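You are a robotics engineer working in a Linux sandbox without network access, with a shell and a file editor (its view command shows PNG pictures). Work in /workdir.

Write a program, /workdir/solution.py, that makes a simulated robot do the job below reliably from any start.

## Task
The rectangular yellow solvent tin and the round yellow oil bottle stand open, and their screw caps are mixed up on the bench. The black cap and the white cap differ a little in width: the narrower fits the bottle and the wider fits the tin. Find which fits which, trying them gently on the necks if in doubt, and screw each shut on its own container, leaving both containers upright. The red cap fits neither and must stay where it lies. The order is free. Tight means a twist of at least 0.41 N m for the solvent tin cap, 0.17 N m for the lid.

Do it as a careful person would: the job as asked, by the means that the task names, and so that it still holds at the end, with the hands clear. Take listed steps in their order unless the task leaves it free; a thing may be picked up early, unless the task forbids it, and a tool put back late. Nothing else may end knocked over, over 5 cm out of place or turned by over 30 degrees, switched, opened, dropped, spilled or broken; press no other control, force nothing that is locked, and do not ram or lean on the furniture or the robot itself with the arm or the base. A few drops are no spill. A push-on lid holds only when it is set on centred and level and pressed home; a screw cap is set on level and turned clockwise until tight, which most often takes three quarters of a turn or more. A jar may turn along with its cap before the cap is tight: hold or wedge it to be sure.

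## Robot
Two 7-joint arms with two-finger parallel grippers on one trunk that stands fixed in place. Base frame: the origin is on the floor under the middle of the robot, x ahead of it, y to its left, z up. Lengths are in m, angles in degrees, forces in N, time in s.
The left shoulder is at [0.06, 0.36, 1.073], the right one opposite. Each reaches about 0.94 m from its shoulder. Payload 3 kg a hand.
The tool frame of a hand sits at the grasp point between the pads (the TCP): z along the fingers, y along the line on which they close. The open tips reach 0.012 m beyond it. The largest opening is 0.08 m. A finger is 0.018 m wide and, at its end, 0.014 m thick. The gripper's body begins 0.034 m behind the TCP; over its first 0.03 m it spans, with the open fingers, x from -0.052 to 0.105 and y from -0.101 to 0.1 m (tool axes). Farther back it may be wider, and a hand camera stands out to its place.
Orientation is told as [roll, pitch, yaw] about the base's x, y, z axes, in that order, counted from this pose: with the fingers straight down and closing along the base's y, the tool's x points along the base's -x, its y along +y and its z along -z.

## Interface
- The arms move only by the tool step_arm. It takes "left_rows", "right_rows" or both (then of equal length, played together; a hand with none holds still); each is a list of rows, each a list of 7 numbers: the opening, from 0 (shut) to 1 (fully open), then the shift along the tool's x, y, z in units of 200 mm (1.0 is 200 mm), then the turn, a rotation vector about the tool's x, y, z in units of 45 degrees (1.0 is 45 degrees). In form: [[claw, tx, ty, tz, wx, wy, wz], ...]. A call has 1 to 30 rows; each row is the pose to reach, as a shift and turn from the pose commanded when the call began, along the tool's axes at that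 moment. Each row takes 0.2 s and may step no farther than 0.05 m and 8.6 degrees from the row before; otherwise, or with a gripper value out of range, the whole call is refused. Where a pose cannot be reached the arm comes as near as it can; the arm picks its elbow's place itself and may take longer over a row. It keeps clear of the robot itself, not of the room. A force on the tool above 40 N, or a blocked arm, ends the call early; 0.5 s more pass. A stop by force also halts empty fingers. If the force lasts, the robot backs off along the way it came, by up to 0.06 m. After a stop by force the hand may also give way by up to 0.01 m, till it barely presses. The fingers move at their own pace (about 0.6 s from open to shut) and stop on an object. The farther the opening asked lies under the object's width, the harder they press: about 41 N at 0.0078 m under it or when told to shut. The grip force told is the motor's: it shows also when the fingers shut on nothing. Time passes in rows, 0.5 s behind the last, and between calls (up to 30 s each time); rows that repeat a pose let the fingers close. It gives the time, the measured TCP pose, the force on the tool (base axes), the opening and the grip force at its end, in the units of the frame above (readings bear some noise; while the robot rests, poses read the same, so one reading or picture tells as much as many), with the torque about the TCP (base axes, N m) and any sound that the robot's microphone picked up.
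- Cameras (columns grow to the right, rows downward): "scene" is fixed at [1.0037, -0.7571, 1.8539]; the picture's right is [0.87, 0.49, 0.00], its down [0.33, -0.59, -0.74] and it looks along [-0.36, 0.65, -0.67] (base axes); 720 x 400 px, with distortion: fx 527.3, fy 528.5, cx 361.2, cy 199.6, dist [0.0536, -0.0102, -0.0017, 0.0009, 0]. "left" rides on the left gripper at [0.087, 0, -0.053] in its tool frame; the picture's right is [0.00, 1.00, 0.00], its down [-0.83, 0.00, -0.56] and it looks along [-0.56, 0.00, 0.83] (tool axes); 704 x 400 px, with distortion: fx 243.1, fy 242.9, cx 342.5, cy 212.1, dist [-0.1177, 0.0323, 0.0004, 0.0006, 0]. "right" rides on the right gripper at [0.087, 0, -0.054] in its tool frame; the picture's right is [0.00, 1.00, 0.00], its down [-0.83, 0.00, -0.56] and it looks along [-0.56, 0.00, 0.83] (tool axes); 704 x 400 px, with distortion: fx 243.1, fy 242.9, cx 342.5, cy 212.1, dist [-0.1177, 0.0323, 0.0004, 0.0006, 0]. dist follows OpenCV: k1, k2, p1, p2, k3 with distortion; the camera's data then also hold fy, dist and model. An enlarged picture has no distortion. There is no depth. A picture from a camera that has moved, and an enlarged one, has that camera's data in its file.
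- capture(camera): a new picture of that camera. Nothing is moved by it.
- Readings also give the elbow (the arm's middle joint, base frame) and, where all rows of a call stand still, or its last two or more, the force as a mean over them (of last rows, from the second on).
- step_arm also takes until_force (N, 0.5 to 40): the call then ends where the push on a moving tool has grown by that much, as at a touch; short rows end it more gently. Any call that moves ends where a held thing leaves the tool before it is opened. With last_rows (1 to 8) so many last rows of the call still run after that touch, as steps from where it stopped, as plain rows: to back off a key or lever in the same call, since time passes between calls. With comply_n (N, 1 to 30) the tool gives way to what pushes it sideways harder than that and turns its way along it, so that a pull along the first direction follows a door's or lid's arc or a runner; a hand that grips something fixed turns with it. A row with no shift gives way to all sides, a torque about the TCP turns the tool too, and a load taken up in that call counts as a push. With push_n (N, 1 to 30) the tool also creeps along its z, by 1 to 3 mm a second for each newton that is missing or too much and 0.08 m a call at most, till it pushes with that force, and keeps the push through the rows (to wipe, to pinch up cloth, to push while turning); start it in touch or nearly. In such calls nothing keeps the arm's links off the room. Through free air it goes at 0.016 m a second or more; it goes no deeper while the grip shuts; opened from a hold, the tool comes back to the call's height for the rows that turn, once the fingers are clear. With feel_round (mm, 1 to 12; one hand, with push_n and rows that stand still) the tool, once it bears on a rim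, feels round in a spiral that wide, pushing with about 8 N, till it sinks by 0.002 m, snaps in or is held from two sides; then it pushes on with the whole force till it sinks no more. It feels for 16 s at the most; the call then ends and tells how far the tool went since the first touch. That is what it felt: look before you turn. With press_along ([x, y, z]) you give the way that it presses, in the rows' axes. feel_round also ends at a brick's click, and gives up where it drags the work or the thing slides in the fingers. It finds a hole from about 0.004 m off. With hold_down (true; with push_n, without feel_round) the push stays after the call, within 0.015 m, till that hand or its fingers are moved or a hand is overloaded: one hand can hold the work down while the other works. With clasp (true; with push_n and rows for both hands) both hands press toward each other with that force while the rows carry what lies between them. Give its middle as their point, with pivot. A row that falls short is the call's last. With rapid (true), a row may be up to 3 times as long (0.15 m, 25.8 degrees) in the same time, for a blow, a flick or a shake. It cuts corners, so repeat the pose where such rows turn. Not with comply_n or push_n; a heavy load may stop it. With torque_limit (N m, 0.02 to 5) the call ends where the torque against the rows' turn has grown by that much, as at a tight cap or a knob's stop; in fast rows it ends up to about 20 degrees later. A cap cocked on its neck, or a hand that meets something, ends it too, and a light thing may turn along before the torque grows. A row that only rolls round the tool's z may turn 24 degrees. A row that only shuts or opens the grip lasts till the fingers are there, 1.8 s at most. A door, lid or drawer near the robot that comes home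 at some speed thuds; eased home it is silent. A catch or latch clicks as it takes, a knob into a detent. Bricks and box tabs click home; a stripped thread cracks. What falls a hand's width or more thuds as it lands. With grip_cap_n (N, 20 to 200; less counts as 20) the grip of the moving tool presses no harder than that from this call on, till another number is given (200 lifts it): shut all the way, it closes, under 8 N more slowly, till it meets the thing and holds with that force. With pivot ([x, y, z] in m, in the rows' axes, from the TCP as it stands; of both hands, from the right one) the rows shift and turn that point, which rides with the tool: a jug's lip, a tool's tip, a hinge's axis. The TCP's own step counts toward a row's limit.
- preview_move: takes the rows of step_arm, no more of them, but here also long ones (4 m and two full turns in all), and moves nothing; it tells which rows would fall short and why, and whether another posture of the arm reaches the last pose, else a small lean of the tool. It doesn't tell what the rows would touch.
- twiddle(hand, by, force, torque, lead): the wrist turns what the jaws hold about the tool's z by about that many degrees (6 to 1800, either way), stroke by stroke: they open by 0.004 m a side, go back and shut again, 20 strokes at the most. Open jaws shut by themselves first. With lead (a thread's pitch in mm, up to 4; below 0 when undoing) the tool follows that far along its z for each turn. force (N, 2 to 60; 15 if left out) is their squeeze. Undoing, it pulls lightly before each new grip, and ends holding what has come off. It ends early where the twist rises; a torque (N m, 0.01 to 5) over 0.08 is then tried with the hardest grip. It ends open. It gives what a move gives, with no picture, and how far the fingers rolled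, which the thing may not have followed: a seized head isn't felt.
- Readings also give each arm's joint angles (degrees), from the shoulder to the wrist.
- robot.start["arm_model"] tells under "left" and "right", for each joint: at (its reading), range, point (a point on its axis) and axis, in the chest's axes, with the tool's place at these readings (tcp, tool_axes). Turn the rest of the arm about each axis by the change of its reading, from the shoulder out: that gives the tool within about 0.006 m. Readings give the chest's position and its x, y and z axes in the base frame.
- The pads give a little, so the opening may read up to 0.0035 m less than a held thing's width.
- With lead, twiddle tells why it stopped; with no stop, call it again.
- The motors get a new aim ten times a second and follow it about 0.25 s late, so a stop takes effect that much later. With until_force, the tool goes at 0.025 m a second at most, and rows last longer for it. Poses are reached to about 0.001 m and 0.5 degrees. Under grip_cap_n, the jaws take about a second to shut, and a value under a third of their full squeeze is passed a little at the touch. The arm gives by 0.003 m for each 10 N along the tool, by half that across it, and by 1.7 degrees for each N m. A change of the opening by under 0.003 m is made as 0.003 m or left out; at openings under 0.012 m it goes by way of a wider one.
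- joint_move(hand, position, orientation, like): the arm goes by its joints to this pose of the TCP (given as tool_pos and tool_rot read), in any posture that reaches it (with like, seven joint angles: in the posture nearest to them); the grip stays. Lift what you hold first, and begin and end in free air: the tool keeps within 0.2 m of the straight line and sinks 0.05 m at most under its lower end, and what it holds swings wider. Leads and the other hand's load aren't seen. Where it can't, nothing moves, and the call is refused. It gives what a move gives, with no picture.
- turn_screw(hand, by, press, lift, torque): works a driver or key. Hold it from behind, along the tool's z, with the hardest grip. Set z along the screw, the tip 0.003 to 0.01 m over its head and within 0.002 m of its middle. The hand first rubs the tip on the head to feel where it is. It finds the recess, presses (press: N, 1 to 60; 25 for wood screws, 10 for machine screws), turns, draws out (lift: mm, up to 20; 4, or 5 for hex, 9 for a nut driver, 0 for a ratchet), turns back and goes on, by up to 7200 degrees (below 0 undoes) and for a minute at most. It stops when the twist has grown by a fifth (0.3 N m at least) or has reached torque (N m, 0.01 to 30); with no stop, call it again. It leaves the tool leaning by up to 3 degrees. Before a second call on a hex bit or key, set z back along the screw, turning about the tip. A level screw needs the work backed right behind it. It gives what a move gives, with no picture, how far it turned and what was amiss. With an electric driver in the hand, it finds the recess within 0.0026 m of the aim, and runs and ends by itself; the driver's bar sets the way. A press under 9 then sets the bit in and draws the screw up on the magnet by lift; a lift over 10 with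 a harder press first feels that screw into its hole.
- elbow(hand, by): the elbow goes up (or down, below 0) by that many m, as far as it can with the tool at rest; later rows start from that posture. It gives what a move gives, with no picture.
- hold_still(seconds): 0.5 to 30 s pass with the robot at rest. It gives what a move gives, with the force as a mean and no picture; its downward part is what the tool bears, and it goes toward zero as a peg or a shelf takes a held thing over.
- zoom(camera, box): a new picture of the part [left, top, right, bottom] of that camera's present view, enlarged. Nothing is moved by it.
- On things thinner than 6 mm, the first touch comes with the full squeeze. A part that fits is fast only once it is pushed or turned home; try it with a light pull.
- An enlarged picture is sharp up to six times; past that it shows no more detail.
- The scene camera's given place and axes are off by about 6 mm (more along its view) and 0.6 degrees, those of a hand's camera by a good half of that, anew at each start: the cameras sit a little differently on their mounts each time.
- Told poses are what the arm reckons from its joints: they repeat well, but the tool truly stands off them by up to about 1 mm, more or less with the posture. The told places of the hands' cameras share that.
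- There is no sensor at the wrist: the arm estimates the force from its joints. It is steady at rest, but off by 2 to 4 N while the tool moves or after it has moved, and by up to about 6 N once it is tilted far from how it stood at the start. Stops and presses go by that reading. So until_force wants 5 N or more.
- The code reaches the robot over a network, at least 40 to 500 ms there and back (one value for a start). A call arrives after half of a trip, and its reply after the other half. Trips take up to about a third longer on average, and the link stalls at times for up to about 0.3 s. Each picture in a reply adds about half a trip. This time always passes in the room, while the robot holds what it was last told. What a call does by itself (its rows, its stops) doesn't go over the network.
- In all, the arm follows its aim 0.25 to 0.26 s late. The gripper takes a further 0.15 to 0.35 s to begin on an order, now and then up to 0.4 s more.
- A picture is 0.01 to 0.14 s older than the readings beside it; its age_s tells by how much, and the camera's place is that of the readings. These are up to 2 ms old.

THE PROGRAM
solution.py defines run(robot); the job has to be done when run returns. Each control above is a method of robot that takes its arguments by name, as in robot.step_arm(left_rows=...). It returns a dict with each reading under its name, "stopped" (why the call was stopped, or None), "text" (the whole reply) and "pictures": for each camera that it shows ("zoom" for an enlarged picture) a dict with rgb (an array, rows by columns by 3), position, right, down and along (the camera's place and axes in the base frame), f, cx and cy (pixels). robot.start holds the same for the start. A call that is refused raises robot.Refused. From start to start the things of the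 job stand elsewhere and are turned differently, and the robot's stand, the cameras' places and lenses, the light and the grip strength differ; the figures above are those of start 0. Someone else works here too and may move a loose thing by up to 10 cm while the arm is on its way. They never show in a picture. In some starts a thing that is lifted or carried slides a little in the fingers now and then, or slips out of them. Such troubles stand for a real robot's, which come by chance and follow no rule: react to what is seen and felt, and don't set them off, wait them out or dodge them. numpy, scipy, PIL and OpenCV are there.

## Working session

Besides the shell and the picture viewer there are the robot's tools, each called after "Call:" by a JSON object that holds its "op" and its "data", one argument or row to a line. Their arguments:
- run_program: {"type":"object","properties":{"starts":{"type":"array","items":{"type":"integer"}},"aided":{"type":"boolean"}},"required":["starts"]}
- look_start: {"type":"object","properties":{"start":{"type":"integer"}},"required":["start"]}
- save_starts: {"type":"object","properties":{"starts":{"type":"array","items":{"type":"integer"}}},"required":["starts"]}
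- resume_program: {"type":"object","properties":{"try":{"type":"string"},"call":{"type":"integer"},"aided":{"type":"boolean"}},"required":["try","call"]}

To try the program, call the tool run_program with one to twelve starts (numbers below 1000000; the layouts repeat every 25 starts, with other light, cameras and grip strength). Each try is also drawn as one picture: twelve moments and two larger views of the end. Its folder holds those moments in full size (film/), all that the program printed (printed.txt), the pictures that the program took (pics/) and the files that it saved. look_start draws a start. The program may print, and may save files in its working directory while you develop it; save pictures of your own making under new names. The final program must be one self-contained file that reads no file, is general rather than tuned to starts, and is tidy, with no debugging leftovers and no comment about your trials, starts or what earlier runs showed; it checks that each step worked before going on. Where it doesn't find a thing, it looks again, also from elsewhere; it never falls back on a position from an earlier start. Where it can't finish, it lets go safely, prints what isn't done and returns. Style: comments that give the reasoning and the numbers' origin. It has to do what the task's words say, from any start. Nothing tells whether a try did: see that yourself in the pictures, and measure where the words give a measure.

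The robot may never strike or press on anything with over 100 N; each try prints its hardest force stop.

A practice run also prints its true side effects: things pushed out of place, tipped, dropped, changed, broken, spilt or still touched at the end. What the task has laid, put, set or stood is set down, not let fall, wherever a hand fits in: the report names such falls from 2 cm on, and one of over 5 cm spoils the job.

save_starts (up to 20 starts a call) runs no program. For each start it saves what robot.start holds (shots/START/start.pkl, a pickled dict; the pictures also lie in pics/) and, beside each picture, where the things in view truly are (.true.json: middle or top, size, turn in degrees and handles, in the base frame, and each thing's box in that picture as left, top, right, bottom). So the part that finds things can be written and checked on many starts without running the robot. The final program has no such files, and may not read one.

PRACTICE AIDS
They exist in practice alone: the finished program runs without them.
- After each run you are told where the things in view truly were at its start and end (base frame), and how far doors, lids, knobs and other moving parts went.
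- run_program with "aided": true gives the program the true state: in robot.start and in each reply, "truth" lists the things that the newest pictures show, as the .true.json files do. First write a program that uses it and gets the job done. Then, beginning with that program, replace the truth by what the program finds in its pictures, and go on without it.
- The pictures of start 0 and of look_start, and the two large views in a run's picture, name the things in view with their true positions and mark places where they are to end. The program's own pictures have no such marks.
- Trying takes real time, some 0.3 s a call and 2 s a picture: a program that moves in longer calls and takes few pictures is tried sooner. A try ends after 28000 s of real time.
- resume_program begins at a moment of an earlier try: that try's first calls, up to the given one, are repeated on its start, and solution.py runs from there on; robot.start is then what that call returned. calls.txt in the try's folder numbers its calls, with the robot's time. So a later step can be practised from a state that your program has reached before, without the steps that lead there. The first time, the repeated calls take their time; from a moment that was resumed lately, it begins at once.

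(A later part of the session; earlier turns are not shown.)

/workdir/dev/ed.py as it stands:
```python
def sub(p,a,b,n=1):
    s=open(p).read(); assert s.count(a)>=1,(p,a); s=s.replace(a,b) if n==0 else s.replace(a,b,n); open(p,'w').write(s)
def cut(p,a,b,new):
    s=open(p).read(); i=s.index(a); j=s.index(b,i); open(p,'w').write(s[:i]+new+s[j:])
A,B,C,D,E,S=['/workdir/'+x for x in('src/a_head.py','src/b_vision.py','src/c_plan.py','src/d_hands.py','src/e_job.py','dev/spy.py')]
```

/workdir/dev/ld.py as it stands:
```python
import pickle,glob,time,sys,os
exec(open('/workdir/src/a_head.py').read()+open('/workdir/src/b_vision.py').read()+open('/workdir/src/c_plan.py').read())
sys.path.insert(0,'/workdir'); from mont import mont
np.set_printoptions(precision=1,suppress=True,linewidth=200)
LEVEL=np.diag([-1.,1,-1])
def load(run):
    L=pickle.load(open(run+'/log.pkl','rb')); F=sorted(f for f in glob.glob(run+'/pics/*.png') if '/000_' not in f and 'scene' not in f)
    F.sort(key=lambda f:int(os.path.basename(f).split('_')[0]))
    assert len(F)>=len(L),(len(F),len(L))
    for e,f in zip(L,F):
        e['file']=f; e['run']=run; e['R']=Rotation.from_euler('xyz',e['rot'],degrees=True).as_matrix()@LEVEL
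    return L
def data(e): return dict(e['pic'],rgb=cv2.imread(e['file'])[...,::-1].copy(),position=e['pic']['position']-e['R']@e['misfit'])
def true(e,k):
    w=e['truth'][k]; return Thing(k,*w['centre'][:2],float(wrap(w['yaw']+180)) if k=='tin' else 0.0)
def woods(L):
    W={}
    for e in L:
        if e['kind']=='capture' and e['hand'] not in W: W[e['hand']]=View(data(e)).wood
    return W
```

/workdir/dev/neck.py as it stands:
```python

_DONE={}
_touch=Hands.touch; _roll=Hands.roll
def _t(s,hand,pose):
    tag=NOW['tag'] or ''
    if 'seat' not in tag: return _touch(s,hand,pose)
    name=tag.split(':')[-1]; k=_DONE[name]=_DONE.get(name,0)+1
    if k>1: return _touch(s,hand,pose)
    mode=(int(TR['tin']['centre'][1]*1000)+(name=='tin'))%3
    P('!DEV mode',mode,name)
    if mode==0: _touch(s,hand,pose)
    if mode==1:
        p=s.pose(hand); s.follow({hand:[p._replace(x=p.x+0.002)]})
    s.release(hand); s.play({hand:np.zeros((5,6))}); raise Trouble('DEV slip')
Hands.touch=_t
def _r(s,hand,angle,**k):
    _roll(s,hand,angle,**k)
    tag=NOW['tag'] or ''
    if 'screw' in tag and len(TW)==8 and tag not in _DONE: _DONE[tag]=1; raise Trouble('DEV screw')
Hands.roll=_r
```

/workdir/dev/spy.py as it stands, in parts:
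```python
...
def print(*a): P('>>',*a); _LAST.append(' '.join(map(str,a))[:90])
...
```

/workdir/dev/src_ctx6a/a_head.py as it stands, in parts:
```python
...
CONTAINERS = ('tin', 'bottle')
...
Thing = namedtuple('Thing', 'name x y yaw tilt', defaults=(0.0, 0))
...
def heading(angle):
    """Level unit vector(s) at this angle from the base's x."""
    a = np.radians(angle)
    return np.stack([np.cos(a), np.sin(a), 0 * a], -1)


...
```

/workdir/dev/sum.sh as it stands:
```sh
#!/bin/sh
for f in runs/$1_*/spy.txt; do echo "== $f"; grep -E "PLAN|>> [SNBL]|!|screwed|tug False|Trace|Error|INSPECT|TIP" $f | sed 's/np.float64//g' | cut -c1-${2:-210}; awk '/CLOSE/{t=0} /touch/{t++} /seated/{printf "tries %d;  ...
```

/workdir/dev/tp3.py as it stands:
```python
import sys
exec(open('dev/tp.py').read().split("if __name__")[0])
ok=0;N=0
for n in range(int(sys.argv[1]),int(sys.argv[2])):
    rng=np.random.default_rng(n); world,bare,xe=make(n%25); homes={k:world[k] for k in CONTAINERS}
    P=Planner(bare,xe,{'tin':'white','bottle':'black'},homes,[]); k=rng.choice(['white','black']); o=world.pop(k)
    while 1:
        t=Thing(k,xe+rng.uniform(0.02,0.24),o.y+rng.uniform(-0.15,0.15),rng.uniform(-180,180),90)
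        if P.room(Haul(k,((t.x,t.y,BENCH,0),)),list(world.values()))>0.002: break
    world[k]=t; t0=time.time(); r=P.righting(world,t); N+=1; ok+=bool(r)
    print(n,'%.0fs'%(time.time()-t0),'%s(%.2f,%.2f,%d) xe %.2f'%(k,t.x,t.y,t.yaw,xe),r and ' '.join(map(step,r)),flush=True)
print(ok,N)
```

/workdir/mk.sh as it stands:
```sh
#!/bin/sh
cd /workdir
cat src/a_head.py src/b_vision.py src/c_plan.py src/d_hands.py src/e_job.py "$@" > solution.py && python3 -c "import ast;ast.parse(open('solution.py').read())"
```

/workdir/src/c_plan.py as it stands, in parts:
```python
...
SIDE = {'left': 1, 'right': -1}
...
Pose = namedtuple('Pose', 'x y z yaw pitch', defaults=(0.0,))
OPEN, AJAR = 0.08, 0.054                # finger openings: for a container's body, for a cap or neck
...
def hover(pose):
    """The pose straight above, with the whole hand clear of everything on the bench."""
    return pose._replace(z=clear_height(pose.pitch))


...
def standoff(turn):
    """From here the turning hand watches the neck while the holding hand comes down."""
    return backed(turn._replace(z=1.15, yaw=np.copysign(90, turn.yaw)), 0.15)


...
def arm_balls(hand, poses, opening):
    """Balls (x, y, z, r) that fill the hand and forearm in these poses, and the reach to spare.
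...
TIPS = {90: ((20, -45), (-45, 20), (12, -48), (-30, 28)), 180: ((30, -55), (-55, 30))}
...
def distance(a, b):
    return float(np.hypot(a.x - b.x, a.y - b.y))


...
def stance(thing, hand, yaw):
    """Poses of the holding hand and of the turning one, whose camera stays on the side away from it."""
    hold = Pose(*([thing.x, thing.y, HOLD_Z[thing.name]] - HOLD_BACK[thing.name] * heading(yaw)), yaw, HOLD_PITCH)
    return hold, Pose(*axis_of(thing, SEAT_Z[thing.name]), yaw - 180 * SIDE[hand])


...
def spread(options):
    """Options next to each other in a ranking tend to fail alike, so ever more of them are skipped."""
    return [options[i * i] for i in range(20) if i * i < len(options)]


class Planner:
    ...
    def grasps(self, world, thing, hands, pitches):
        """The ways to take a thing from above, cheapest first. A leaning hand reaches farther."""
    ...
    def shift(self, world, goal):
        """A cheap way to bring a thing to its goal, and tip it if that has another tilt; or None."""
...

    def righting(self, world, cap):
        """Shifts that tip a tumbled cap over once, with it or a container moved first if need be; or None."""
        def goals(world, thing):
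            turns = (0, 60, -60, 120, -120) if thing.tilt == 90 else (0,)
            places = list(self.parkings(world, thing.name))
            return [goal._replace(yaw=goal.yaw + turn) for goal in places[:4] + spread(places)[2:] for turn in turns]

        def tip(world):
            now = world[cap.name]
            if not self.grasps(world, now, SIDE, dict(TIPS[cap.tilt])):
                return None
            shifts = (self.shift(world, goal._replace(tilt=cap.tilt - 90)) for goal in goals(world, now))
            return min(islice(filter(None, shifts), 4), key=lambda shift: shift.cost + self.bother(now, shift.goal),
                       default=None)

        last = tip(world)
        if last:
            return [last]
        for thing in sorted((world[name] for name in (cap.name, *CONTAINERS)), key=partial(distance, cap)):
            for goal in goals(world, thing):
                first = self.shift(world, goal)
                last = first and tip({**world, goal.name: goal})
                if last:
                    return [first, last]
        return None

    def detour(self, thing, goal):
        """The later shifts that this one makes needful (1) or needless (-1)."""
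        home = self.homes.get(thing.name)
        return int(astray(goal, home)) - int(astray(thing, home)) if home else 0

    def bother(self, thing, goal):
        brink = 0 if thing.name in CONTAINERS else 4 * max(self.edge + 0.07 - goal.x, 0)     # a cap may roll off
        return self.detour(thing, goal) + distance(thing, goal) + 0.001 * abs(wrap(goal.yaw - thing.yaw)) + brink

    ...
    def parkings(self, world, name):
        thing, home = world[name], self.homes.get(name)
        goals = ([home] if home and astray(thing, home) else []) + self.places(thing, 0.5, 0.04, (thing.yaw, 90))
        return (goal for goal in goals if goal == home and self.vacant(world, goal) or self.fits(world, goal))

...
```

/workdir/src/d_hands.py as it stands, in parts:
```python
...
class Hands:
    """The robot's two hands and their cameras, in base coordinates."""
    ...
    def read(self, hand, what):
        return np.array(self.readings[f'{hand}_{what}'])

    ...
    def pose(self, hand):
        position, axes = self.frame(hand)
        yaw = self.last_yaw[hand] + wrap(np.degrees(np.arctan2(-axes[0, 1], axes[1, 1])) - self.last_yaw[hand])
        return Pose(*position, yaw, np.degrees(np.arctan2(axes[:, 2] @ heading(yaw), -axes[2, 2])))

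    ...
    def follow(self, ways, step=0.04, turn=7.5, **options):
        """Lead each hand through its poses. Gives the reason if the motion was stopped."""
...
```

```bash
cd /workdir && cat > /tmp/e5.py <<'EOF'
exec(open('/workdir/dev/ed.py').read())
cut(C,"    def righting(self, world, cap):","    def detour(",'''    def righting(self, world, cap):
        """Shifts that tip a tumbled cap over once, with it and the containers moved first if need be; or None."""
        def goals(world, name):
            places = list(self.parkings(world, name))
            if name in CONTAINERS:
                return spread([goal for goal in places if distance(goal, cap) > 0.2])[:5]
            turns = (0, 60, -60, 120, -120) if cap.tilt == 90 else (0,)
            return [goal._replace(yaw=goal.yaw + turn) for goal in places[:4] + spread(places)[2:] for turn in turns]

        def tip(world, movers):
            if movers:
                for goal in goals(world, movers[0]) if time.process_time() < self.deadline else ():
                    first = self.shift(world, goal)
                    rest = first and tip({**world, goal.name: goal}, movers[1:])
                    if rest:
                        return [first] + rest
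                return None
            now = world[cap.name]
            if not self.grasps(world, now, SIDE, dict(TIPS[cap.tilt])):
                return None
            shifts = (self.shift(world, goal._replace(tilt=cap.tilt - 90)) for goal in goals(world, cap.name))
            return sorted(islice(filter(None, shifts), 4), key=lambda shift: shift.cost + self.bother(now, shift.goal))[:1]

        near, far = sorted(CONTAINERS, key=lambda name: distance(world[name], cap))
        orders = [blockers + own for blockers in ((), (near,), (far,), (near, far), (far, near)) for own in ((), (cap.name,))]
        return next(filter(None, (tip(world, movers) for movers in orders)), None)

''')
EOF
python3 /tmp/e5.py; timeout 570 python3 dev/tp3.py 0 40 > /tmp/tp3_new.txt; cat /tmp/tp3_new.txt | cut -c1-170; wc -l /tmp/tp2_a.txt; grep FAIL /tmp/tp2_a.txt | cut -c1-400
```

```text
0 0s black(0.66,0.22,-174) xe 0.58 Lbla>(0.66,0.25)p12
1 0s white(0.67,-0.18,117) xe 0.58 Rwhi>(0.66,-0.15)p-30
2 0s black(0.67,0.47,-146) xe 0.58 Lbla>(0.66,0.45)p12
3 0s black(0.65,0.21,29) xe 0.58 Lbla>(0.66,0.20)p12
4 0s black(0.71,0.39,-150) xe 0.58 Lbla>(0.70,0.40)p12
5 1s black(0.83,0.29,-77) xe 0.63 LtinN>(0.79,0.05,+0)p12 Lbla>(0.79,0.30)p20 Lbla>(0.75,0.30)p-30
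6 1s white(0.63,-0.25,-45) xe 0.53 Rwhi>(0.61,-0.25)p12H Rwhi>(0.61,-0.20)p-30
7 1s black(0.85,0.37,-98) xe 0.63 Ltin>(0.75,0.15,+0) Lbla>(0.75,0.40)p20 Lbla>(0.75,0.40)p12
8 4s black(0.82,0.30,103) xe 0.58 None
9 1s white(0.66,-0.10,99) xe 0.58 Lbot>(0.74,0.10)p12H Rwhi>(0.66,-0.10)p12 Rwhi>(0.62,-0.20)p12
10 0s black(0.70,0.37,-126) xe 0.63 Lbla>(0.71,0.35)p12
11 2s white(0.63,-0.18,-154) xe 0.58 Rbot>(0.74,-0.35)p-12 Rwhi>(0.66,-0.20)p-12 Rwhi>(0.66,-0.20)p20
12 0s black(0.58,0.27,128) xe 0.53 Lbla>(0.61,0.25)p-12 Lbla>(0.61,0.25)p12
13 1s black(0.74,0.33,-85) xe 0.53 Ltin>(0.69,0.10,+0) Lbla>(0.69,0.35)p12 Lbla>(0.61,0.35)p12
14 0s white(0.68,0.04,129) xe 0.58 Lwhi>(0.66,0.05)p12
15 1s black(0.73,0.01,78) xe 0.58 Rbla>(0.66,-0.05)p12 Lbla>(0.66,-0.00)p20
16 1s black(0.74,-0.03,-54) xe 0.63 Rbla>(0.75,-0.05)p12 Rbla>(0.71,-0.05)p12
17 0s black(0.64,0.34,-47) xe 0.58 Lbla>(0.66,0.35)p-30
18 0s black(0.76,0.25,-150) xe 0.58 Lbla>(0.66,0.25)p12
19 0s black(0.75,0.07,-158) xe 0.53 Ltin>(0.61,0.25,+0) Lbla>(0.57,0.05)p-45
20 1s black(0.70,0.32,8) xe 0.58 Ltin>(0.66,0.10,+0)H Lbla>(0.70,0.30)p12 Lbla>(0.66,0.50)p12
21 2s white(0.69,0.02,-27) xe 0.53 Rbot>(0.73,-0.20)p12 Lwhi>(0.65,-0.00)p12 Lwhi>(0.65,-0.00)p12
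22 0s black(0.59,0.24,55) xe 0.53 Lbla>(0.61,0.25)p-30
23 1s white(0.74,-0.21,-107) xe 0.58 Rbot>(0.66,0.05)p-12H Rwhi>(0.74,-0.25)p12H
24 1s white(0.74,0.05,2) xe 0.63 Lwhi>(0.71,0.05)p20 Lwhi>(0.71,0.05)p12
25 0s black(0.60,0.27,-47) xe 0.58 Lbla>(0.66,0.25)p-30
26 4s black(0.78,0.27,48) xe 0.58 None
27 0s white(0.67,-0.16,-63) xe 0.58 Rwhi>(0.66,-0.15)p12
28 0s black(0.79,0.20,-168) xe 0.58 Rtin>(0.78,-0.00,+0)p35 Lbla>(0.70,0.25)p12
29 0s black(0.71,0.25,-84) xe 0.58 Lbla>(0.70,0.25)p12 Lbla>(0.70,0.25)p-30
30 1s white(0.74,-0.26,33) xe 0.63 Rwhi>(0.71,-0.25)p-35 Rwhi>(0.71,-0.20)p12
31 0s black(0.56,0.27,-9) xe 0.53 Lbla>(0.61,0.25)p12
32 0s black(0.78,0.25,-63) xe 0.63 Lbla>(0.79,0.25)p12 Lbla>(0.71,0.25)p-45
33 1s black(0.73,0.31,92) xe 0.58 Lbla>(0.70,0.30)p12 Lbla>(0.70,0.25)p12
34 6s white(0.79,-0.21,54) xe 0.58 None
35 3s white(0.75,-0.02,160) xe 0.63 Rbot>(0.83,-0.30)p12 Rwhi>(0.75,-0.05)p12 Rwhi>(0.75,-0.10)p-30
36 1s white(0.75,-0.30,12) xe 0.58 Rbot>(0.74,-0.10)p12 Rwhi>(0.74,-0.30)p-12H Rwhi>(0.70,-0.30)p-30
37 1s white(0.62,-0.29,173) xe 0.53 Lwhi>(0.65,-0.25)p-45 Lwhi>(0.61,0.40)p-45
38 1s white(0.60,-0.12,48) xe 0.53 Lbot>(0.73,0.05)p12 Lwhi>(0.61,-0.10)p12
39 0s black(0.72,0.29,-69) xe 0.58 Ltin>(0.74,0.50,+0)H Lbla>(0.70,0.30)p20 Lbla>(0.70,0.30)p-30
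37 40
70 /tmp/tp2_a.txt
```

```bash
cd /workdir && awk '{print $2}' /tmp/tp2_a.txt | sort -n | tail -8 | tr '\n' ' '; grep -c H /tmp/tp2_a.txt; ./mk.sh dev/spy.py dev/neck.py; (nohup python3 dev/tp.py 25 85 > /tmp/tp_dist.txt 2>&1 &)
```

```text
49s 51s 71s 73s 79s 92s 93s 142s 6
```

Call:
{"op": "run_program", "data": {
  "starts": [59,37,51],
  "aided": true
}}

```text
start 59: the program ran to its end; ended at 1719 s after 802 calls; force stops 0; side effects: lemon oil/cap on the floor; picture: runs/040_start59/film.png
truly, at the start (base frame, m): yellow solvent tin middle [0.777, -0.056, 0.951], turned -78.0 degrees; lemon oil bottle middle [0.633, -0.026, 0.934], turned -62.0 degrees; lid middle [0.7, 0.291, 0.868], turned -90.0 degrees; lid middle [0.67, 0.071, 0.871], turned -90.0 degrees; solvent tin cap middle [0.7, -0.129, 0.867], turned -90.0 degrees
truly, at the end (base frame, m): yellow solvent tin middle [0.777, -0.048, 0.951], turned -75.0 degrees; lemon oil bottle middle [0.634, -0.026, 0.934], turned -62.0 degrees; small glass jar middle [0.71, -0.4, 0.895], turned -90.0 degrees; spare pickup middle [0.735, -0.5, 0.868], turned -98.0 degrees
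truly, parts that move: meter dial turns from 0 (shut) to 60 (open) degrees: 0 at the start, 0 to 0 on the way, 0 at the end; top tool chest drawer slides from 0 (shut) to 375 (open) mm: 0 at the start, 0 to 0 on the way, 0 at the end; second tool chest drawer slides from 0 (shut) to 375 (open) mm: 0 at the start, 0 to 0 on the way, 0 at the end; third tool chest drawer slides from 0 (shut) to 375 (open) mm: 0 at the start, 0 to 0 on the way, 0 at the end; fourth tool chest drawer slides from 0 (shut) to 375 (open) mm: 0 at the start, 0 to 0 on the way, 0 at the end
18 troubles; Not done: the bottle is not screwed shut

start 37: the program ran to its end; ended at 757 s after 462 calls; force stops 1, the hardest at 58 N; side effects: none; picture: runs/040_start37/film.png
truly, at the start (base frame, m): yellow solvent tin middle [0.684, 0.033, 0.951], turned -4.0 degrees; lemon oil bottle middle [0.756, -0.286, 0.934], turned -72.0 degrees; lid middle [0.65, 0.149, 0.868], turned -90.0 degrees; lid middle [0.62, -0.071, 0.871], turned -90.0 degrees; solvent tin cap middle [0.65, -0.271, 0.867], turned -90.0 degrees; small glass jar middle [0.66, -0.4, 0.895], turned -90.0 degrees; brown canvas cloth middle [0.898, 0.223, 0.866], its own corners [[0.865, 0.305, 0.866], [0.85, 0.155, 0.866], [0.928, 0.143, 0.866], [0.942, 0.292, 0.866]], 100% lying open
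truly, at the end (base frame, m): yellow solvent tin middle [0.686, 0.034, 0.951], turned -4.0 degrees; lemon oil bottle middle [0.756, -0.286, 0.934], turned -73.0 degrees; small glass jar middle [0.66, -0.4, 0.895], turned -90.0 degrees; lid middle [0.756, -0.286, 1.003], turned -87.0 degrees; spare pickup middle [0.686, -0.499, 0.868], turned -98.0 degrees; spare pickup middle [0.746, -0.591, 0.868], turned -78.0 degrees
truly, parts that move: soldering station switch turns from -14 (shut) to 14 (open) degrees: -14 at the start, -14 to -14 on the way, -14 at the end; heat dial turns from 0 (shut) to 240 (open) degrees: 0 at the start, 0 to 0 on the way, 0 at the end
5 troubles; Both containers are shut tight and in their places.

start 51: the program ran to its end; ended at 930 s after 560 calls; force stops 0; side effects: none; picture: runs/040_start51/film.png
truly, at the start (base frame, m): yellow solvent tin middle [0.655, 0.149, 0.951], turned -113.0 degrees; lemon oil bottle middle [0.809, -0.229, 0.934], turned 131.0 degrees; lid middle [0.7, 0.26, 0.868], turned -90.0 degrees; lid middle [0.67, 0.04, 0.871], turned -90.0 degrees
truly, at the end (base frame, m): yellow solvent tin middle [0.65, 0.148, 0.951], turned -114.0 degrees; lemon oil bottle middle [0.814, -0.228, 0.934], turned 120.0 degrees; solvent tin cap middle [0.661, 0.173, 1.042], turned -15.0 degrees; small glass jar middle [0.71, -0.4, 0.895], turned -90.0 degrees; spare pickup middle [0.735, -0.5, 0.868], turned -98.0 degrees; lid middle [0.814, -0.228, 1.003], turned -95.0 degrees
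truly, parts that move: soldering station switch turns from -14 (shut) to 14 (open) degrees: -14 at the start, -14 to -14 on the way, -14 at the end
5 troubles; Both containers are shut tight and in their places.
```

```bash
cd /workdir && for n in 59 37 51; do echo == $n; grep -E "PLAN|>> |!|screwed|tug|seated|Trace|Error|INSPECT|TIP" runs/040_start$n/spy.txt | sed 's/np.float64//g' | cut -c1-200 | head -24; done
```

```text
== 59
   72 #30 >> the black cap is 29.6 mm wide and goes on the bottle, the white cap is 32.6 mm wide and goes on the tin
   88 #38 PLAN 3s 0 [l bot 75 c0.3] Rwhi>(0.71,-0.20)p20 RtinN>(0.73,-0.05,-12)p12 [r tin -90 c0.7] RtinN>(0.78,-0.06,+12)p12
  175 #74 !DEV mode 1 bottle
  186 #81 !NECK False [([0.7, -0.129, 0.867], 0), ([0.601, -0.043, 0.964], 74)]
  186 #81 >> Starting over: DEV slip
  195 #84 !TEXT heard: thud, thud
  259 #111 >> Starting over: cannot make out the black cap
  318 #137 PLAN 4s 0 Rwhi>(0.69,-0.20)p20 RtinN>(0.73,-0.05,-12)p12 [r tin -90 c0.8] RtinN>(0.78,-0.06,+12)p12
  448 #191 !STOP stopped in row 5 (right hand): the held thing left the tool; the commanded pose is now the measured one
  450 #192 >> Starting over: something has slipped out of the fingers
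  515 #221 PLAN 1s 0 Rtin>(0.73,-0.05,-4)p12 [r tin -90 c0.8] RtinN>(0.78,-0.05,+14)p12
  692 #300 !DEV mode 2 tin
  700 #307 !NECK True [([0.73, -0.023, 1.044], 0), ([0.601, -0.043, 0.964], 74)]
  700 #307 >> Taking the cap again: DEV slip
  712 #312    tug False
  764 #345    tug True
  764 #345   seated 15.8 z 1.0528 (array([ 1.1, -0.5,  9.2]), 0)
  800 #367 !NECK True [([0.729, -0.022, 1.043], 0), ([0.601, -0.043, 0.964], 74)]
  800 #367 >> Taking the cap again: DEV screw
  812 #372    tug True
  869 #406   screwed 190 6 2 8 21 9 5 -4 1 3 16 40 72 73
  956 #444 >> Starting over: cannot make out the black cap
 1029 #477 !STOP stopped in row 7 (right hand): the held thing left the tool; the commanded pose is now the measured one
 1031 #478 >> Starting over: something has slipped out of the fingers
== 37
   60 #30 >> the black cap is 29.6 mm wide and goes on the bottle, the white cap is 32.4 mm wide and goes on the tin
   72 #38 PLAN 8s 0 Ltin>(0.62,0.05,-71) [r tin -75 c0.0] Ltin>(0.68,0.03,+71) Rbot>(0.62,-0.15)p12 [l bot 75 c0.0] Rbot>(0.76,-0.28)p12
  195 #100 !DEV mode 0 tin
  205 #109 !NECK True [([0.611, 0.077, 1.044], 0), ([0.65, 0.149, 0.868], 0)]
  205 #109 >> Taking the cap again: DEV slip
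  214 #114    tug False
  231 #129    tug True
  231 #129   seated 15.0 z 1.0521 (array([ 0.9, -0.1,  8. ]), 1)
  261 #151 !NECK True [([0.611, 0.078, 1.043], 0), ([0.65, 0.149, 0.868], 0)]
  261 #151 >> Taking the cap again: DEV screw
  270 #156    tug True
  307 #186   screwed 190 2 7 4 4 6 9 -1 1 5 18 56 83 89
  451 #266 !STOP stopped in row 5 (left hand): the force on the tool passed its limit at 58 N (the readings are from after the stop) (hand on the other arm); the commanded pose is now the measured one
  451 #266 >> Starting over: the right hand was stopped: stopped in row 5 (left hand): the force on the tool passed its limit at 58 N (the readings are from after the stop) (hand on the other arm); th
  475 #279 PLAN 0s 0 [l bot 75 c0.0] Rbot>(0.76,-0.29)p12
  541 #317 !DEV mode 1 bottle
  549 #325 !NECK True [([0.658, 0.035, 1.041], 0), ([0.625, -0.15, 1.011], 24)]
  549 #325 >> Taking the cap again: DEV slip
  561 #331    tug False
  576 #342    tug True
  576 #342   seated 14.8 z 1.0148 (array([ 0.9, -0.3,  7.2]), 6)
  609 #368 !NECK True [([0.658, 0.035, 1.041], 0), ([0.621, -0.151, 1.006], 0)]
  609 #368 >> Taking the cap again: DEV screw
  621 #374    tug True
== 51
   57 #30 >> the black cap is 29.6 mm wide and goes on the bottle, the white cap is 32.4 mm wide and goes on the tin
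   71 #38 PLAN 4s 0 Ltin>(0.73,-0.05,+39)p12 [r tin -75 c1.0] Rbot>(0.65,-0.12)p12 [l bot 75 c0.6] Ltin>(0.65,0.15,-39)p12 Rbot>(0.81,-0.23)p12
  194 #102 !DEV mode 1 tin
  201 #110 !NECK True [([0.717, -0.013, 1.047], 14), ([0.7, 0.26, 0.868], 0)]
  201 #110 >> Taking the cap again: DEV slip
  211 #115    tug False
  311 #203    tug True
  311 #203   seated 14.4 z 1.0527 (array([-4.2, -0.6,  8.4]), 0)
  347 #229 !NECK True [([0.716, -0.012, 1.043], 0), ([0.7, 0.26, 0.868], 0)]
  347 #229 >> Taking the cap again: DEV screw
  356 #234    tug True
  397 #264   screwed 190 8 6 8 9 6 5 6 3 -1 20 46 61 51
  531 #331 !STOP stopped in row 4 (left hand): the held thing left the tool; the commanded pose is now the measured one
  541 #337 !NECK False [([0.716, -0.012, 1.042], 0), ([0.7, 0.26, 0.868], 0)]
  541 #337 >> Starting over: something has slipped out of the fingers
  591 #361 INSPECT black ('-0.7,-1.1', (0.0, 0)) 0 -99.0 [0.7, 0.26, 0.868]
  591 #361 PLAN 0s 0 [l bot 75 c0.5] Ltin>(0.65,0.15,-38)p12 Rbot>(0.81,-0.23)p12
  666 #401 !DEV mode 0 bottle
  677 #410 !NECK True [([0.716, -0.012, 1.042], 0), ([0.648, -0.123, 1.007], 0)]
  677 #410 >> Taking the cap again: DEV slip
  690 #416    tug False
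  705 #427    tug True
  705 #427   seated 17.0 z 1.0144 (array([0.9, 0.2, 9.2]), 1)
  739 #450 !NECK True [([0.716, -0.012, 1.042], 0), ([0.648, -0.123, 1.005], 0)]
```

```bash
cd /workdir && grep -B14 -A3 "58 N" runs/040_start37/spy.txt | cut -c1-200 | head -30; sed -n 250,268p runs/040_start37/calls.txt; cat > dev/r4.py <<'EOF'

def run(robot):
    np.set_printoptions(precision=3,suppress=True,linewidth=200)
    H=Hands.__new__(Hands); H.robot=robot; H.readings=robot.start; H.opening={'left':OPEN,'right':OPEN}; H.before_grip={'left':AJAR,'right':OPEN}; H.last_yaw={'left':-90,'right':75}
    def st(t=''):
        for h in SIDE: print(t,h,np.round(H.pose(h),3).tolist(),H.read(h,'ft_force'),H.read(h,'joint angles'),H.read(h,'elbow'))
    st(); robot.capture(camera='scene')
    hold,turn=stance(Thing('bottle',0.62,-0.15),'left',75)
    a=np.array(H.pose('right')); b=np.array(hover(hold))
    for f in (0.3,0.5,0.7,0.85,1):
        print(H.follow({'right':[Pose(*(a+(b-a)*f))]},step=0.02,until_force=10)); st(f); robot.capture(camera='scene')
EOF
./mk.sh dev/r4.py
```

```text
  383 #227 survey tin:-1.5,-1.2,0° bot:-0.5,1.2 bla:0.4,0.9 red:-1.5,-2.0
  383 #227 SHIFT Rbot>(0.62,-0.15)p12
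  386 #230    sight r bottle ('-0.5,0.6', 'r10.68')
  386 #230    joints r [-7. 19. 16. 86. -6. 69. 10.]
  398 #237   took bottle 0.023 36.0
  408 #241    touch +3.6 [ 1.  -1.2  3.6]
  428 #252 survey tin:-1.5,-1.2,0° bot:-1.0,1.0 bla:0.4,0.9 red:-3.6,4.6
  428 #252 CLOSE [l bot 75 c0.0]
  438 #256    sight l bottle ('0.4,-0.0', 'r10.70')
  438 #256    joints l [ 50.  56. -29.  24.  25. 102. -67.]
  443 #259    sight l bottle ('-0.6,0.4', 'r10.64')
  444 #261    sight l bottle ('-0.5,0.3', 'r10.64')
  446 #263    sight l bottle ('-0.8,0.3', 'r10.62')
  446 #263   calib left bottle [ 1.1  0.9 -4.4] -0.7,0.8
  451 #266 !STOP stopped in row 5 (left hand): the force on the tool passed its limit at 58 N (the readings are from after the stop) (hand on the other arm); the commanded pose is now the measured one
  451 #266 >> Starting over: the right hand was stopped: stopped in row 5 (left hand): the force on the tool passed its limit at 58 N (the readings are from after the stop) (hand on the other arm); th
  453 #268    reset l [ 44.  70. -85.   7.  82. 109. -29.]
  475 #279 survey tin:-1.5,-1.2,0° bot:-0.7,0.8 bla:0.4,0.9 red:-3.7,4.7
  475 #279 PLAN 0s 0 [l bot 75 c0.0] Rbot>(0.76,-0.29)p12
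250 421.2 s capture
251 421.4 s capture
252 425.3 s step_arm
253 427.7 s step_arm
254 431.6 s joint_move
255 437.8 s step_arm
256 437.9 s capture
257 438.4 s zoom
258 439.9 s step_arm
259 442.9 s step_arm
260 443.0 s zoom
261 444.4 s step_arm
262 444.5 s zoom
263 446.5 s step_arm
264 446.6 s zoom
265 448.2 s step_arm
266 449.2 s step_arm
267 450.9 s step_arm
268 451.8 s step_arm
```

Call:
{"op": "resume_program", "data": {
  "try": "040_start37",
  "call": 265
}}

```text
start 37: the program ran to its end; ended at 459 s after 11 calls; force stops 0; side effects: lemon oil was pushed out of place; picture: runs/041_start37/film.png
truly, at the start (base frame, m): yellow solvent tin middle [0.684, 0.033, 0.951], turned -4.0 degrees; lemon oil bottle middle [0.756, -0.286, 0.934], turned -72.0 degrees; lid middle [0.65, 0.149, 0.868], turned -90.0 degrees; lid middle [0.62, -0.071, 0.871], turned -90.0 degrees; solvent tin cap middle [0.65, -0.271, 0.867], turned -90.0 degrees; small glass jar middle [0.66, -0.4, 0.895], turned -90.0 degrees; brown canvas cloth middle [0.898, 0.223, 0.866], its own corners [[0.865, 0.305, 0.866], [0.85, 0.155, 0.866], [0.928, 0.143, 0.866], [0.942, 0.292, 0.866]], 100% lying open
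truly, at the end (base frame, m): yellow solvent tin middle [0.686, 0.034, 0.951], turned -4.0 degrees; lemon oil bottle middle [0.621, -0.151, 0.934], turned -73.0 degrees; solvent tin cap middle [0.658, 0.035, 1.041], turned -109.0 degrees; lid middle [0.62, -0.071, 0.871], turned -90.0 degrees; small glass jar middle [0.66, -0.4, 0.895], turned -90.0 degrees; lid middle [0.65, 0.149, 0.868], turned -90.0 degrees
truly, parts that move: second tool chest drawer slides from 0 (shut) to 375 (open) mm: 0 at the start, 0 to 0 on the way, 0 at the end; third tool chest drawer slides from 0 (shut) to 375 (open) mm: 0 at the start, 0 to 0 on the way, 0 at the end; fourth tool chest drawer slides from 0 (shut) to 375 (open) mm: 0 at the start, 0 to 0 on the way, 0 at the end; soldering station switch turns from -14 (shut) to 14 (open) degrees: -14 at the start, -14 to -14 on the way, -14 at the end
 left [0.624, -0.154, 1.097, -62.001, -0.7] [ 0.  -0.6 -1.4] [ 53.6  70.5 -87.9  17.6  81.5 108.6 -27.1] [0.304 0.169 1.176]
 right [0.5, -0.27, 1.25, 74.882, 70.1] [ 0.4  0.6 -4.2] [ -11.8  -27.4   -0.4  136.4   71.8   80.9 -106.9] [-0.011 -0.346  1.391]
None
0.3 left [0.624, -0.154, 1.096, -62.001, -0.7] [-0.2 -1.2 -1.7] [ 53.3  70.5 -87.9  17.2  81.6 108.5 -26.9] [0.305 0.169 1.175]
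0.3 right [0.536, -0.235, 1.227, 74.982, 70.1] [ 0.   1.7 -4.5] [  -9.1  -21.2    3.3  134.    75.7   75.  -109.2] [ 0.024 -0.349  1.397]
None
0.5 left [0.624, -0.154, 1.096, -62.001, -0.7] [ 0.6 -1.3 -2.2] [ 53.3  70.5 -87.9  17.2  81.5 108.5 -26.9] [0.305 0.169 1.175]
0.5 right [0.559, -0.212, 1.212, 74.949, 69.802] [-0.8  1.2 -4.4] [  -7.6  -16.6    5.5  131.5   77.7   71.1 -110.7] [ 0.05  -0.351  1.399]
stopped in row 2 (right hand): the force on the tool changed by as much as was asked (hand on the other arm); the commanded pose now lies on the row's line, as far along as the tool got
0.7 left [0.628, -0.151, 1.095, -61.496, -0.4] [ 0.3 -0.4 -0.9] [ 52.6  70.6 -87.3  17.   81.9 108.4 -26.6] [0.307 0.172 1.174]
0.7 right [0.577, -0.196, 1.201, 74.582, 70.2] [-0.6  0.5 -3.2] [  -6.4  -13.2    6.9  129.6   79.6   68.4 -111.4] [ 0.069 -0.351  1.399]
stopped in row 1 (right hand): the force on the tool changed by as much as was asked (hand on the other arm); the commanded pose now lies on the row's line, as far along as the tool got
0.85 left [0.633, -0.148, 1.093, -60.998, -0.1] [-0.4 -0.4 -1.9] [ 52.   70.7 -86.8  17.2  82.2 108.2 -26.6] [0.309 0.174 1.173]
0.85 right [0.582, -0.191, 1.197, 75.076, 70.2] [ 0.8  0.7 -4.8] [  -6.   -11.8    7.1  128.7   79.8   68.2 -111.9] [ 0.076 -0.351  1.399]
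stopped in row 2 (right hand): the force on the tool changed by as much as was asked (hand on the other arm); the commanded pose now lies on the row's line, as far along as the tool got
1 left [0.636, -0.143, 1.09, -60.491, -0.3] [ 1.2  0.4 -0.7] [ 51.8  70.8 -86.5  17.6  82.2 108.3 -26.7] [0.31  0.175 1.172]
1 right [0.588, -0.183, 1.193, 75.17, 70.201] [-1.1  1.1 -2.9] [  -5.4  -10.4    7.7  127.8   80.3   67.1 -112.1] [ 0.084 -0.351  1.399]
```

```bash
cd /workdir && cat > dev/r4.py <<'EOF'

def run(robot):
    np.set_printoptions(precision=3,suppress=True,linewidth=200)
    H=Hands.__new__(Hands); H.robot=robot; H.readings=robot.start; H.opening={'left':OPEN,'right':OPEN}; H.before_grip={'left':AJAR,'right':OPEN}; H.last_yaw={'left':-90,'right':75}
    def st(t=''):
        for h in ['left']: print(t,h,np.round(H.pose(h),3).tolist(),H.read(h,'ft_force'),H.read(h,'joint angles'),H.read(h,'elbow'))
    st(); print(robot.start['text'][:900])
    hold,turn=stance(Thing('bottle',0.62,-0.15),'left',75)
    print(turn,standoff(turn))
    for k in range(2):
        print(H.follow({'left':[standoff(turn)]})); st(); print(H.readings['text'][:500])
EOF
./mk.sh dev/r4.py; python3 - <<'EOF'
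import pickle,numpy as np
L=pickle.load(open('/workdir/runs/040_start37/log.pkl','rb'))
for e in L:
    if 253<e['n']<268: print(e['n'],e['tag'],e['pos'],e['rot'])
EOF
```

```text
255 /close/look:left:bottle [0.6198, -0.1473, 1.1368] [0.3, -0.3, -104.8]
256 /close/look:left:bottle/sight:left:bottle [0.6198, -0.1473, 1.1368] [0.3, -0.3, -104.8]
259 /close/calibrate:left:bottle/sight:left:bottle [0.623, -0.1535, 1.0755] [0.5, 0.4, -27.3]
261 /close/calibrate:left:bottle/sight:left:bottle [0.6242, -0.1544, 1.0717] [-0.3, 0.7, -33.1]
263 /close/calibrate:left:bottle/sight:left:bottle [0.6242, -0.1539, 1.0693] [0.1, 0.7, -62.1]
```

Call:
{"op": "resume_program", "data": {
  "try": "040_start37",
  "call": 266
}}

```text
start 37: the program ran to its end; ended at 451 s after 2 calls; force stops 0; side effects: lemon oil was pushed out of place; picture: runs/042_start37/film.png
truly, at the start (base frame, m): yellow solvent tin middle [0.684, 0.033, 0.951], turned -4.0 degrees; lemon oil bottle middle [0.756, -0.286, 0.934], turned -72.0 degrees; lid middle [0.65, 0.149, 0.868], turned -90.0 degrees; lid middle [0.62, -0.071, 0.871], turned -90.0 degrees; solvent tin cap middle [0.65, -0.271, 0.867], turned -90.0 degrees; small glass jar middle [0.66, -0.4, 0.895], turned -90.0 degrees; brown canvas cloth middle [0.898, 0.223, 0.866], its own corners [[0.865, 0.305, 0.866], [0.85, 0.155, 0.866], [0.928, 0.143, 0.866], [0.942, 0.292, 0.866]], 100% lying open
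truly, at the end (base frame, m): yellow solvent tin middle [0.686, 0.034, 0.951], turned -4.0 degrees; lemon oil bottle middle [0.621, -0.151, 0.934], turned -73.0 degrees; solvent tin cap middle [0.658, 0.035, 1.041], turned -109.0 degrees; lid middle [0.62, -0.071, 0.871], turned -90.0 degrees; small glass jar middle [0.66, -0.4, 0.895], turned -90.0 degrees
 left [0.625, -0.135, 1.105, -65.698, -0.6] [ 0.1 -1.3 -2.1] [ 44.9  69.9 -85.3   5.7  83.1 110.2 -26.9] [0.33  0.207 1.175]
t: 449.3
left_tool_pos: [0.6251, -0.1347, 1.1046]
left_tool_rot: [-0.2, 0.6, -65.7]
left_ft_force: [0.1, -1.3, -2.1]
left_wrist_torque: [0.38, 0.19, -0.01]
left_opening: 0.08
left_finger_force: 0.0
left_joint angles: [44.9, 69.9, -85.3, 5.7, 83.1, 110.2, -26.9]
left_elbow: [0.3299, 0.2072, 1.1749]
left hand out of reach, approached as far as the arm can: row 1 (row 1: joint 4 at its end (1 is at the shoulder); short by 0.012 m and 2.0 degrees)
right_tool_pos: [0.4998, -0.2699, 1.2499]
right_tool_rot: [0.2, -70.1, 74.7]
right_ft_force: [-1.0, 1.2, -2.7]
right_wrist_torque: [0.57, -0.07, -0.06]
right_opening: 0.08
right_finger_force: 0.1
right_joint angles: [-11.7, -27.4, -0.4, 136.4, 71.8, 80.9, -106.9]
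right_elbow: [-0.011, -0.3461, 1.3912]
left joints allow a turn about the tool's z of: [180.0, -140.0]
chest position: [-0.0001, -0.0001, 1.0729]
chest axes: [[1.0, 0.0, 0.0001], [0.0, 1.0
Pose(x=np.float64(0.62), y=np.float64(-0.15), z=np.float64(1.0144), yaw=-105, pitch=0.0) Pose(x=np.float64(0.62), y=np.float64(0.0), z=1.15, yaw=np.float64(-90.0), pitch=0.0)
None
 left [0.626, -0.131, 1.106, -66.495, -0.9] [-0.9 -2.   0.1] [ 44.8  69.9 -89.3   6.   86.9 110.8 -28.2] [0.329 0.209 1.18 ]
t: 450.1
left_tool_pos: [0.6265, -0.1309, 1.1065]
left_tool_rot: [-0.3, 0.9, -66.5]
left_ft_force: [-0.9, -2.0, 0.1]
left_wrist_torque: [0.3, -0.17, 0.1]
left_opening: 0.08
left_finger_force: 0.0
left_joint angles: [44.8, 69.9, -89.3, 6.0, 86.9, 110.8, -28.2]
left_elbow: [0.329, 0.209, 1.1799]
left hand out of reach, approached as far as the arm can: row 1 (row 1: joint 4 at its end (1 is at the shoulder); short by 0.032 m and 5.0 degrees)
right_tool_pos: [0.4999, -0.2699, 1.2499]
right_tool_rot
None
 left [0.627, -0.13, 1.108, -67.095, -0.9] [-0.7 -1.5 -1.7] [ 44.6  69.8 -89.2   5.8  86.8 110.9 -28.7] [0.33  0.21  1.181]
t: 450.9
left_tool_pos: [0.6268, -0.1295, 1.1077]
left_tool_rot: [-0.3, 0.9, -67.1]
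left_ft_force: [-0.7, -1.5, -1.7]
left_wrist_torque: [0.28, -0.03, 0.01]
left_opening: 0.08
left_finger_force: 0.0
left_joint angles: [44.6, 69.8, -89.2, 5.8, 86.8, 110.9, -28.7]
left_elbow: [0.33, 0.21, 1.181]
left hand out of reach, approached as far as the arm can: row 1 (row 1: joint 4 at its end (1 is at the shoulder); short by 0.032 m and 5.0 degrees)
right_tool_pos: [0.4999, -0.2699, 1.2499]
right_tool_rot
```

```bash
cd /workdir && grep -h "joints" runs/03[679]_*/spy.txt runs/040_*/spy.txt | tr -d '[]' | awk '{print $8+0}' | sort -n | head -40 | tr '\n' ' '; cat > /tmp/j.py <<'EOF'
exec(open('/workdir/dev/ld.py').read())
import re
rows=[]
for r in sorted(glob.glob('runs/03[67]_*')+glob.glob('runs/040_*')):
    L={e['n']:e for e in pickle.load(open(r+'/log.pkl','rb'))}
    for l in open(r+'/spy.txt'):
        m=re.search(r'#(\d+)\s+joints (.) \[(.*)\]',l)
        if m and int(m[1]) in L:
            e=L[int(m[1])]; j=np.array(m[3].split(),float); R=Rotation.from_euler('xyz',e['rot'],degrees=True).as_matrix()@LEVEL
            yaw=np.degrees(np.arctan2(-R[0,1],R[1,1])); pitch=np.degrees(np.arctan2(R[:,2]@heading(yaw),-R[2,2]))
            sp=max(arm_balls(e['hand'],np.array([[*e['pos'],yaw+k,pitch]]),OPEN)[1] for k in(0,360,-360))
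            rows.append((j[3],sp*1000,j[2],pitch,r[-11:],e['tag']))
for r in sorted(rows)[:30]: print('%.0f %.1f j3 %.0f p%.0f %s %s'%r)
EOF
python3 /tmp/j.py
```

```text
24 25 25 25 26 27 28 29 30 30 32 33 33 33 35 35 35 36 36 36 36 38 38 38 40 40 40 41 41 42 42 42 43 43 44 45 45 45 45 46 24 -9.8 j3 -29 p0 040_start37 /close/look:left:bottle/sight:left:bottle
25 -9.8 j3 -16 p0 037_start62 /close/look:left:bottle/sight:left:bottle
26 -9.8 j3 17 p-0 040_start37 /close/look:left:bottle/sight:left:bottle
27 -9.3 j3 15 p0 036_start45 /close/look:left:bottle/sight:left:bottle
28 -9.1 j3 29 p0 036_start46 /close/look:left:bottle/sight:left:bottle
29 -9.1 j3 19 p12 036_start43 /shift/take/look:left:white/sight:left:white
30 -10.4 j3 15 p-0 040_start51 /close/look:left:bottle/sight:left:bottle
30 -8.9 j3 3 p-0 037_start55 /close/look:left:bottle/sight:left:bottle
32 -8.6 j3 34 p-0 040_start51 /close/look:left:bottle/sight:left:bottle
33 -10.3 j3 12 p-0 037_start57 /close/look:left:bottle/sight:left:bottle
33 -8.6 j3 10 p0 036_start46 /close/look:left:bottle/sight:left:bottle
35 -8.1 j3 7 p-0 037_start64 /close/look:left:bottle/sight:left:bottle
35 -7.6 j3 17 p12 037_start55 /shift/take/look:left:tin
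35 -7.1 j3 12 p12 037_start60 /shift/take/look:left:tin
36 -7.1 j3 16 p-0 037_start60 /close/look:left:bottle/sight:left:bottle
36 -6.6 j3 21 p-0 036_start43 /close/look:left:bottle/sight:left:bottle
36 -6.5 j3 26 p12 036_start49 /shift/take/look:right:bottle
36 -6.5 j3 14 p0 036_start41 /close/look:left:bottle/sight:left:bottle
38 -6.2 j3 16 p12 036_start46 /shift/take/look:left:tin
38 -5.6 j3 6 p7 036_start49 /shift/take/look:left:bottle/sight:left:bottle
38 -5.1 j3 11 p0 036_start43 /close/look:left:bottle/sight:left:bottle
40 -4.9 j3 25 p0 040_start59 /close/look:right:tin/sight:right:tin
40 -4.0 j3 14 p-0 037_start53 /close/look:left:bottle/sight:left:bottle
40 -3.1 j3 6 p-0 036_start41 /shift/take/look:left:tin/sight:left:tin
41 -3.4 j3 8 p12 037_start64 /shift/take/look:left:bottle/sight:left:bottle
41 -2.3 j3 22 p0 036_start42 /close/look:right:tin/sight:right:tin
42 -4.0 j3 16 p-0 037_start50 /close/look:left:bottle/sight:left:bottle
42 -3.3 j3 23 p21 037_start53 /shift/take/look:right:tin/sight:right:tin
42 -2.0 j3 24 p0 036_start48 /shift/take/look:right:tin/sight:right:tin
43 -1.8 j3 10 p12 037_start57 /shift/take/look:left:bottle
```

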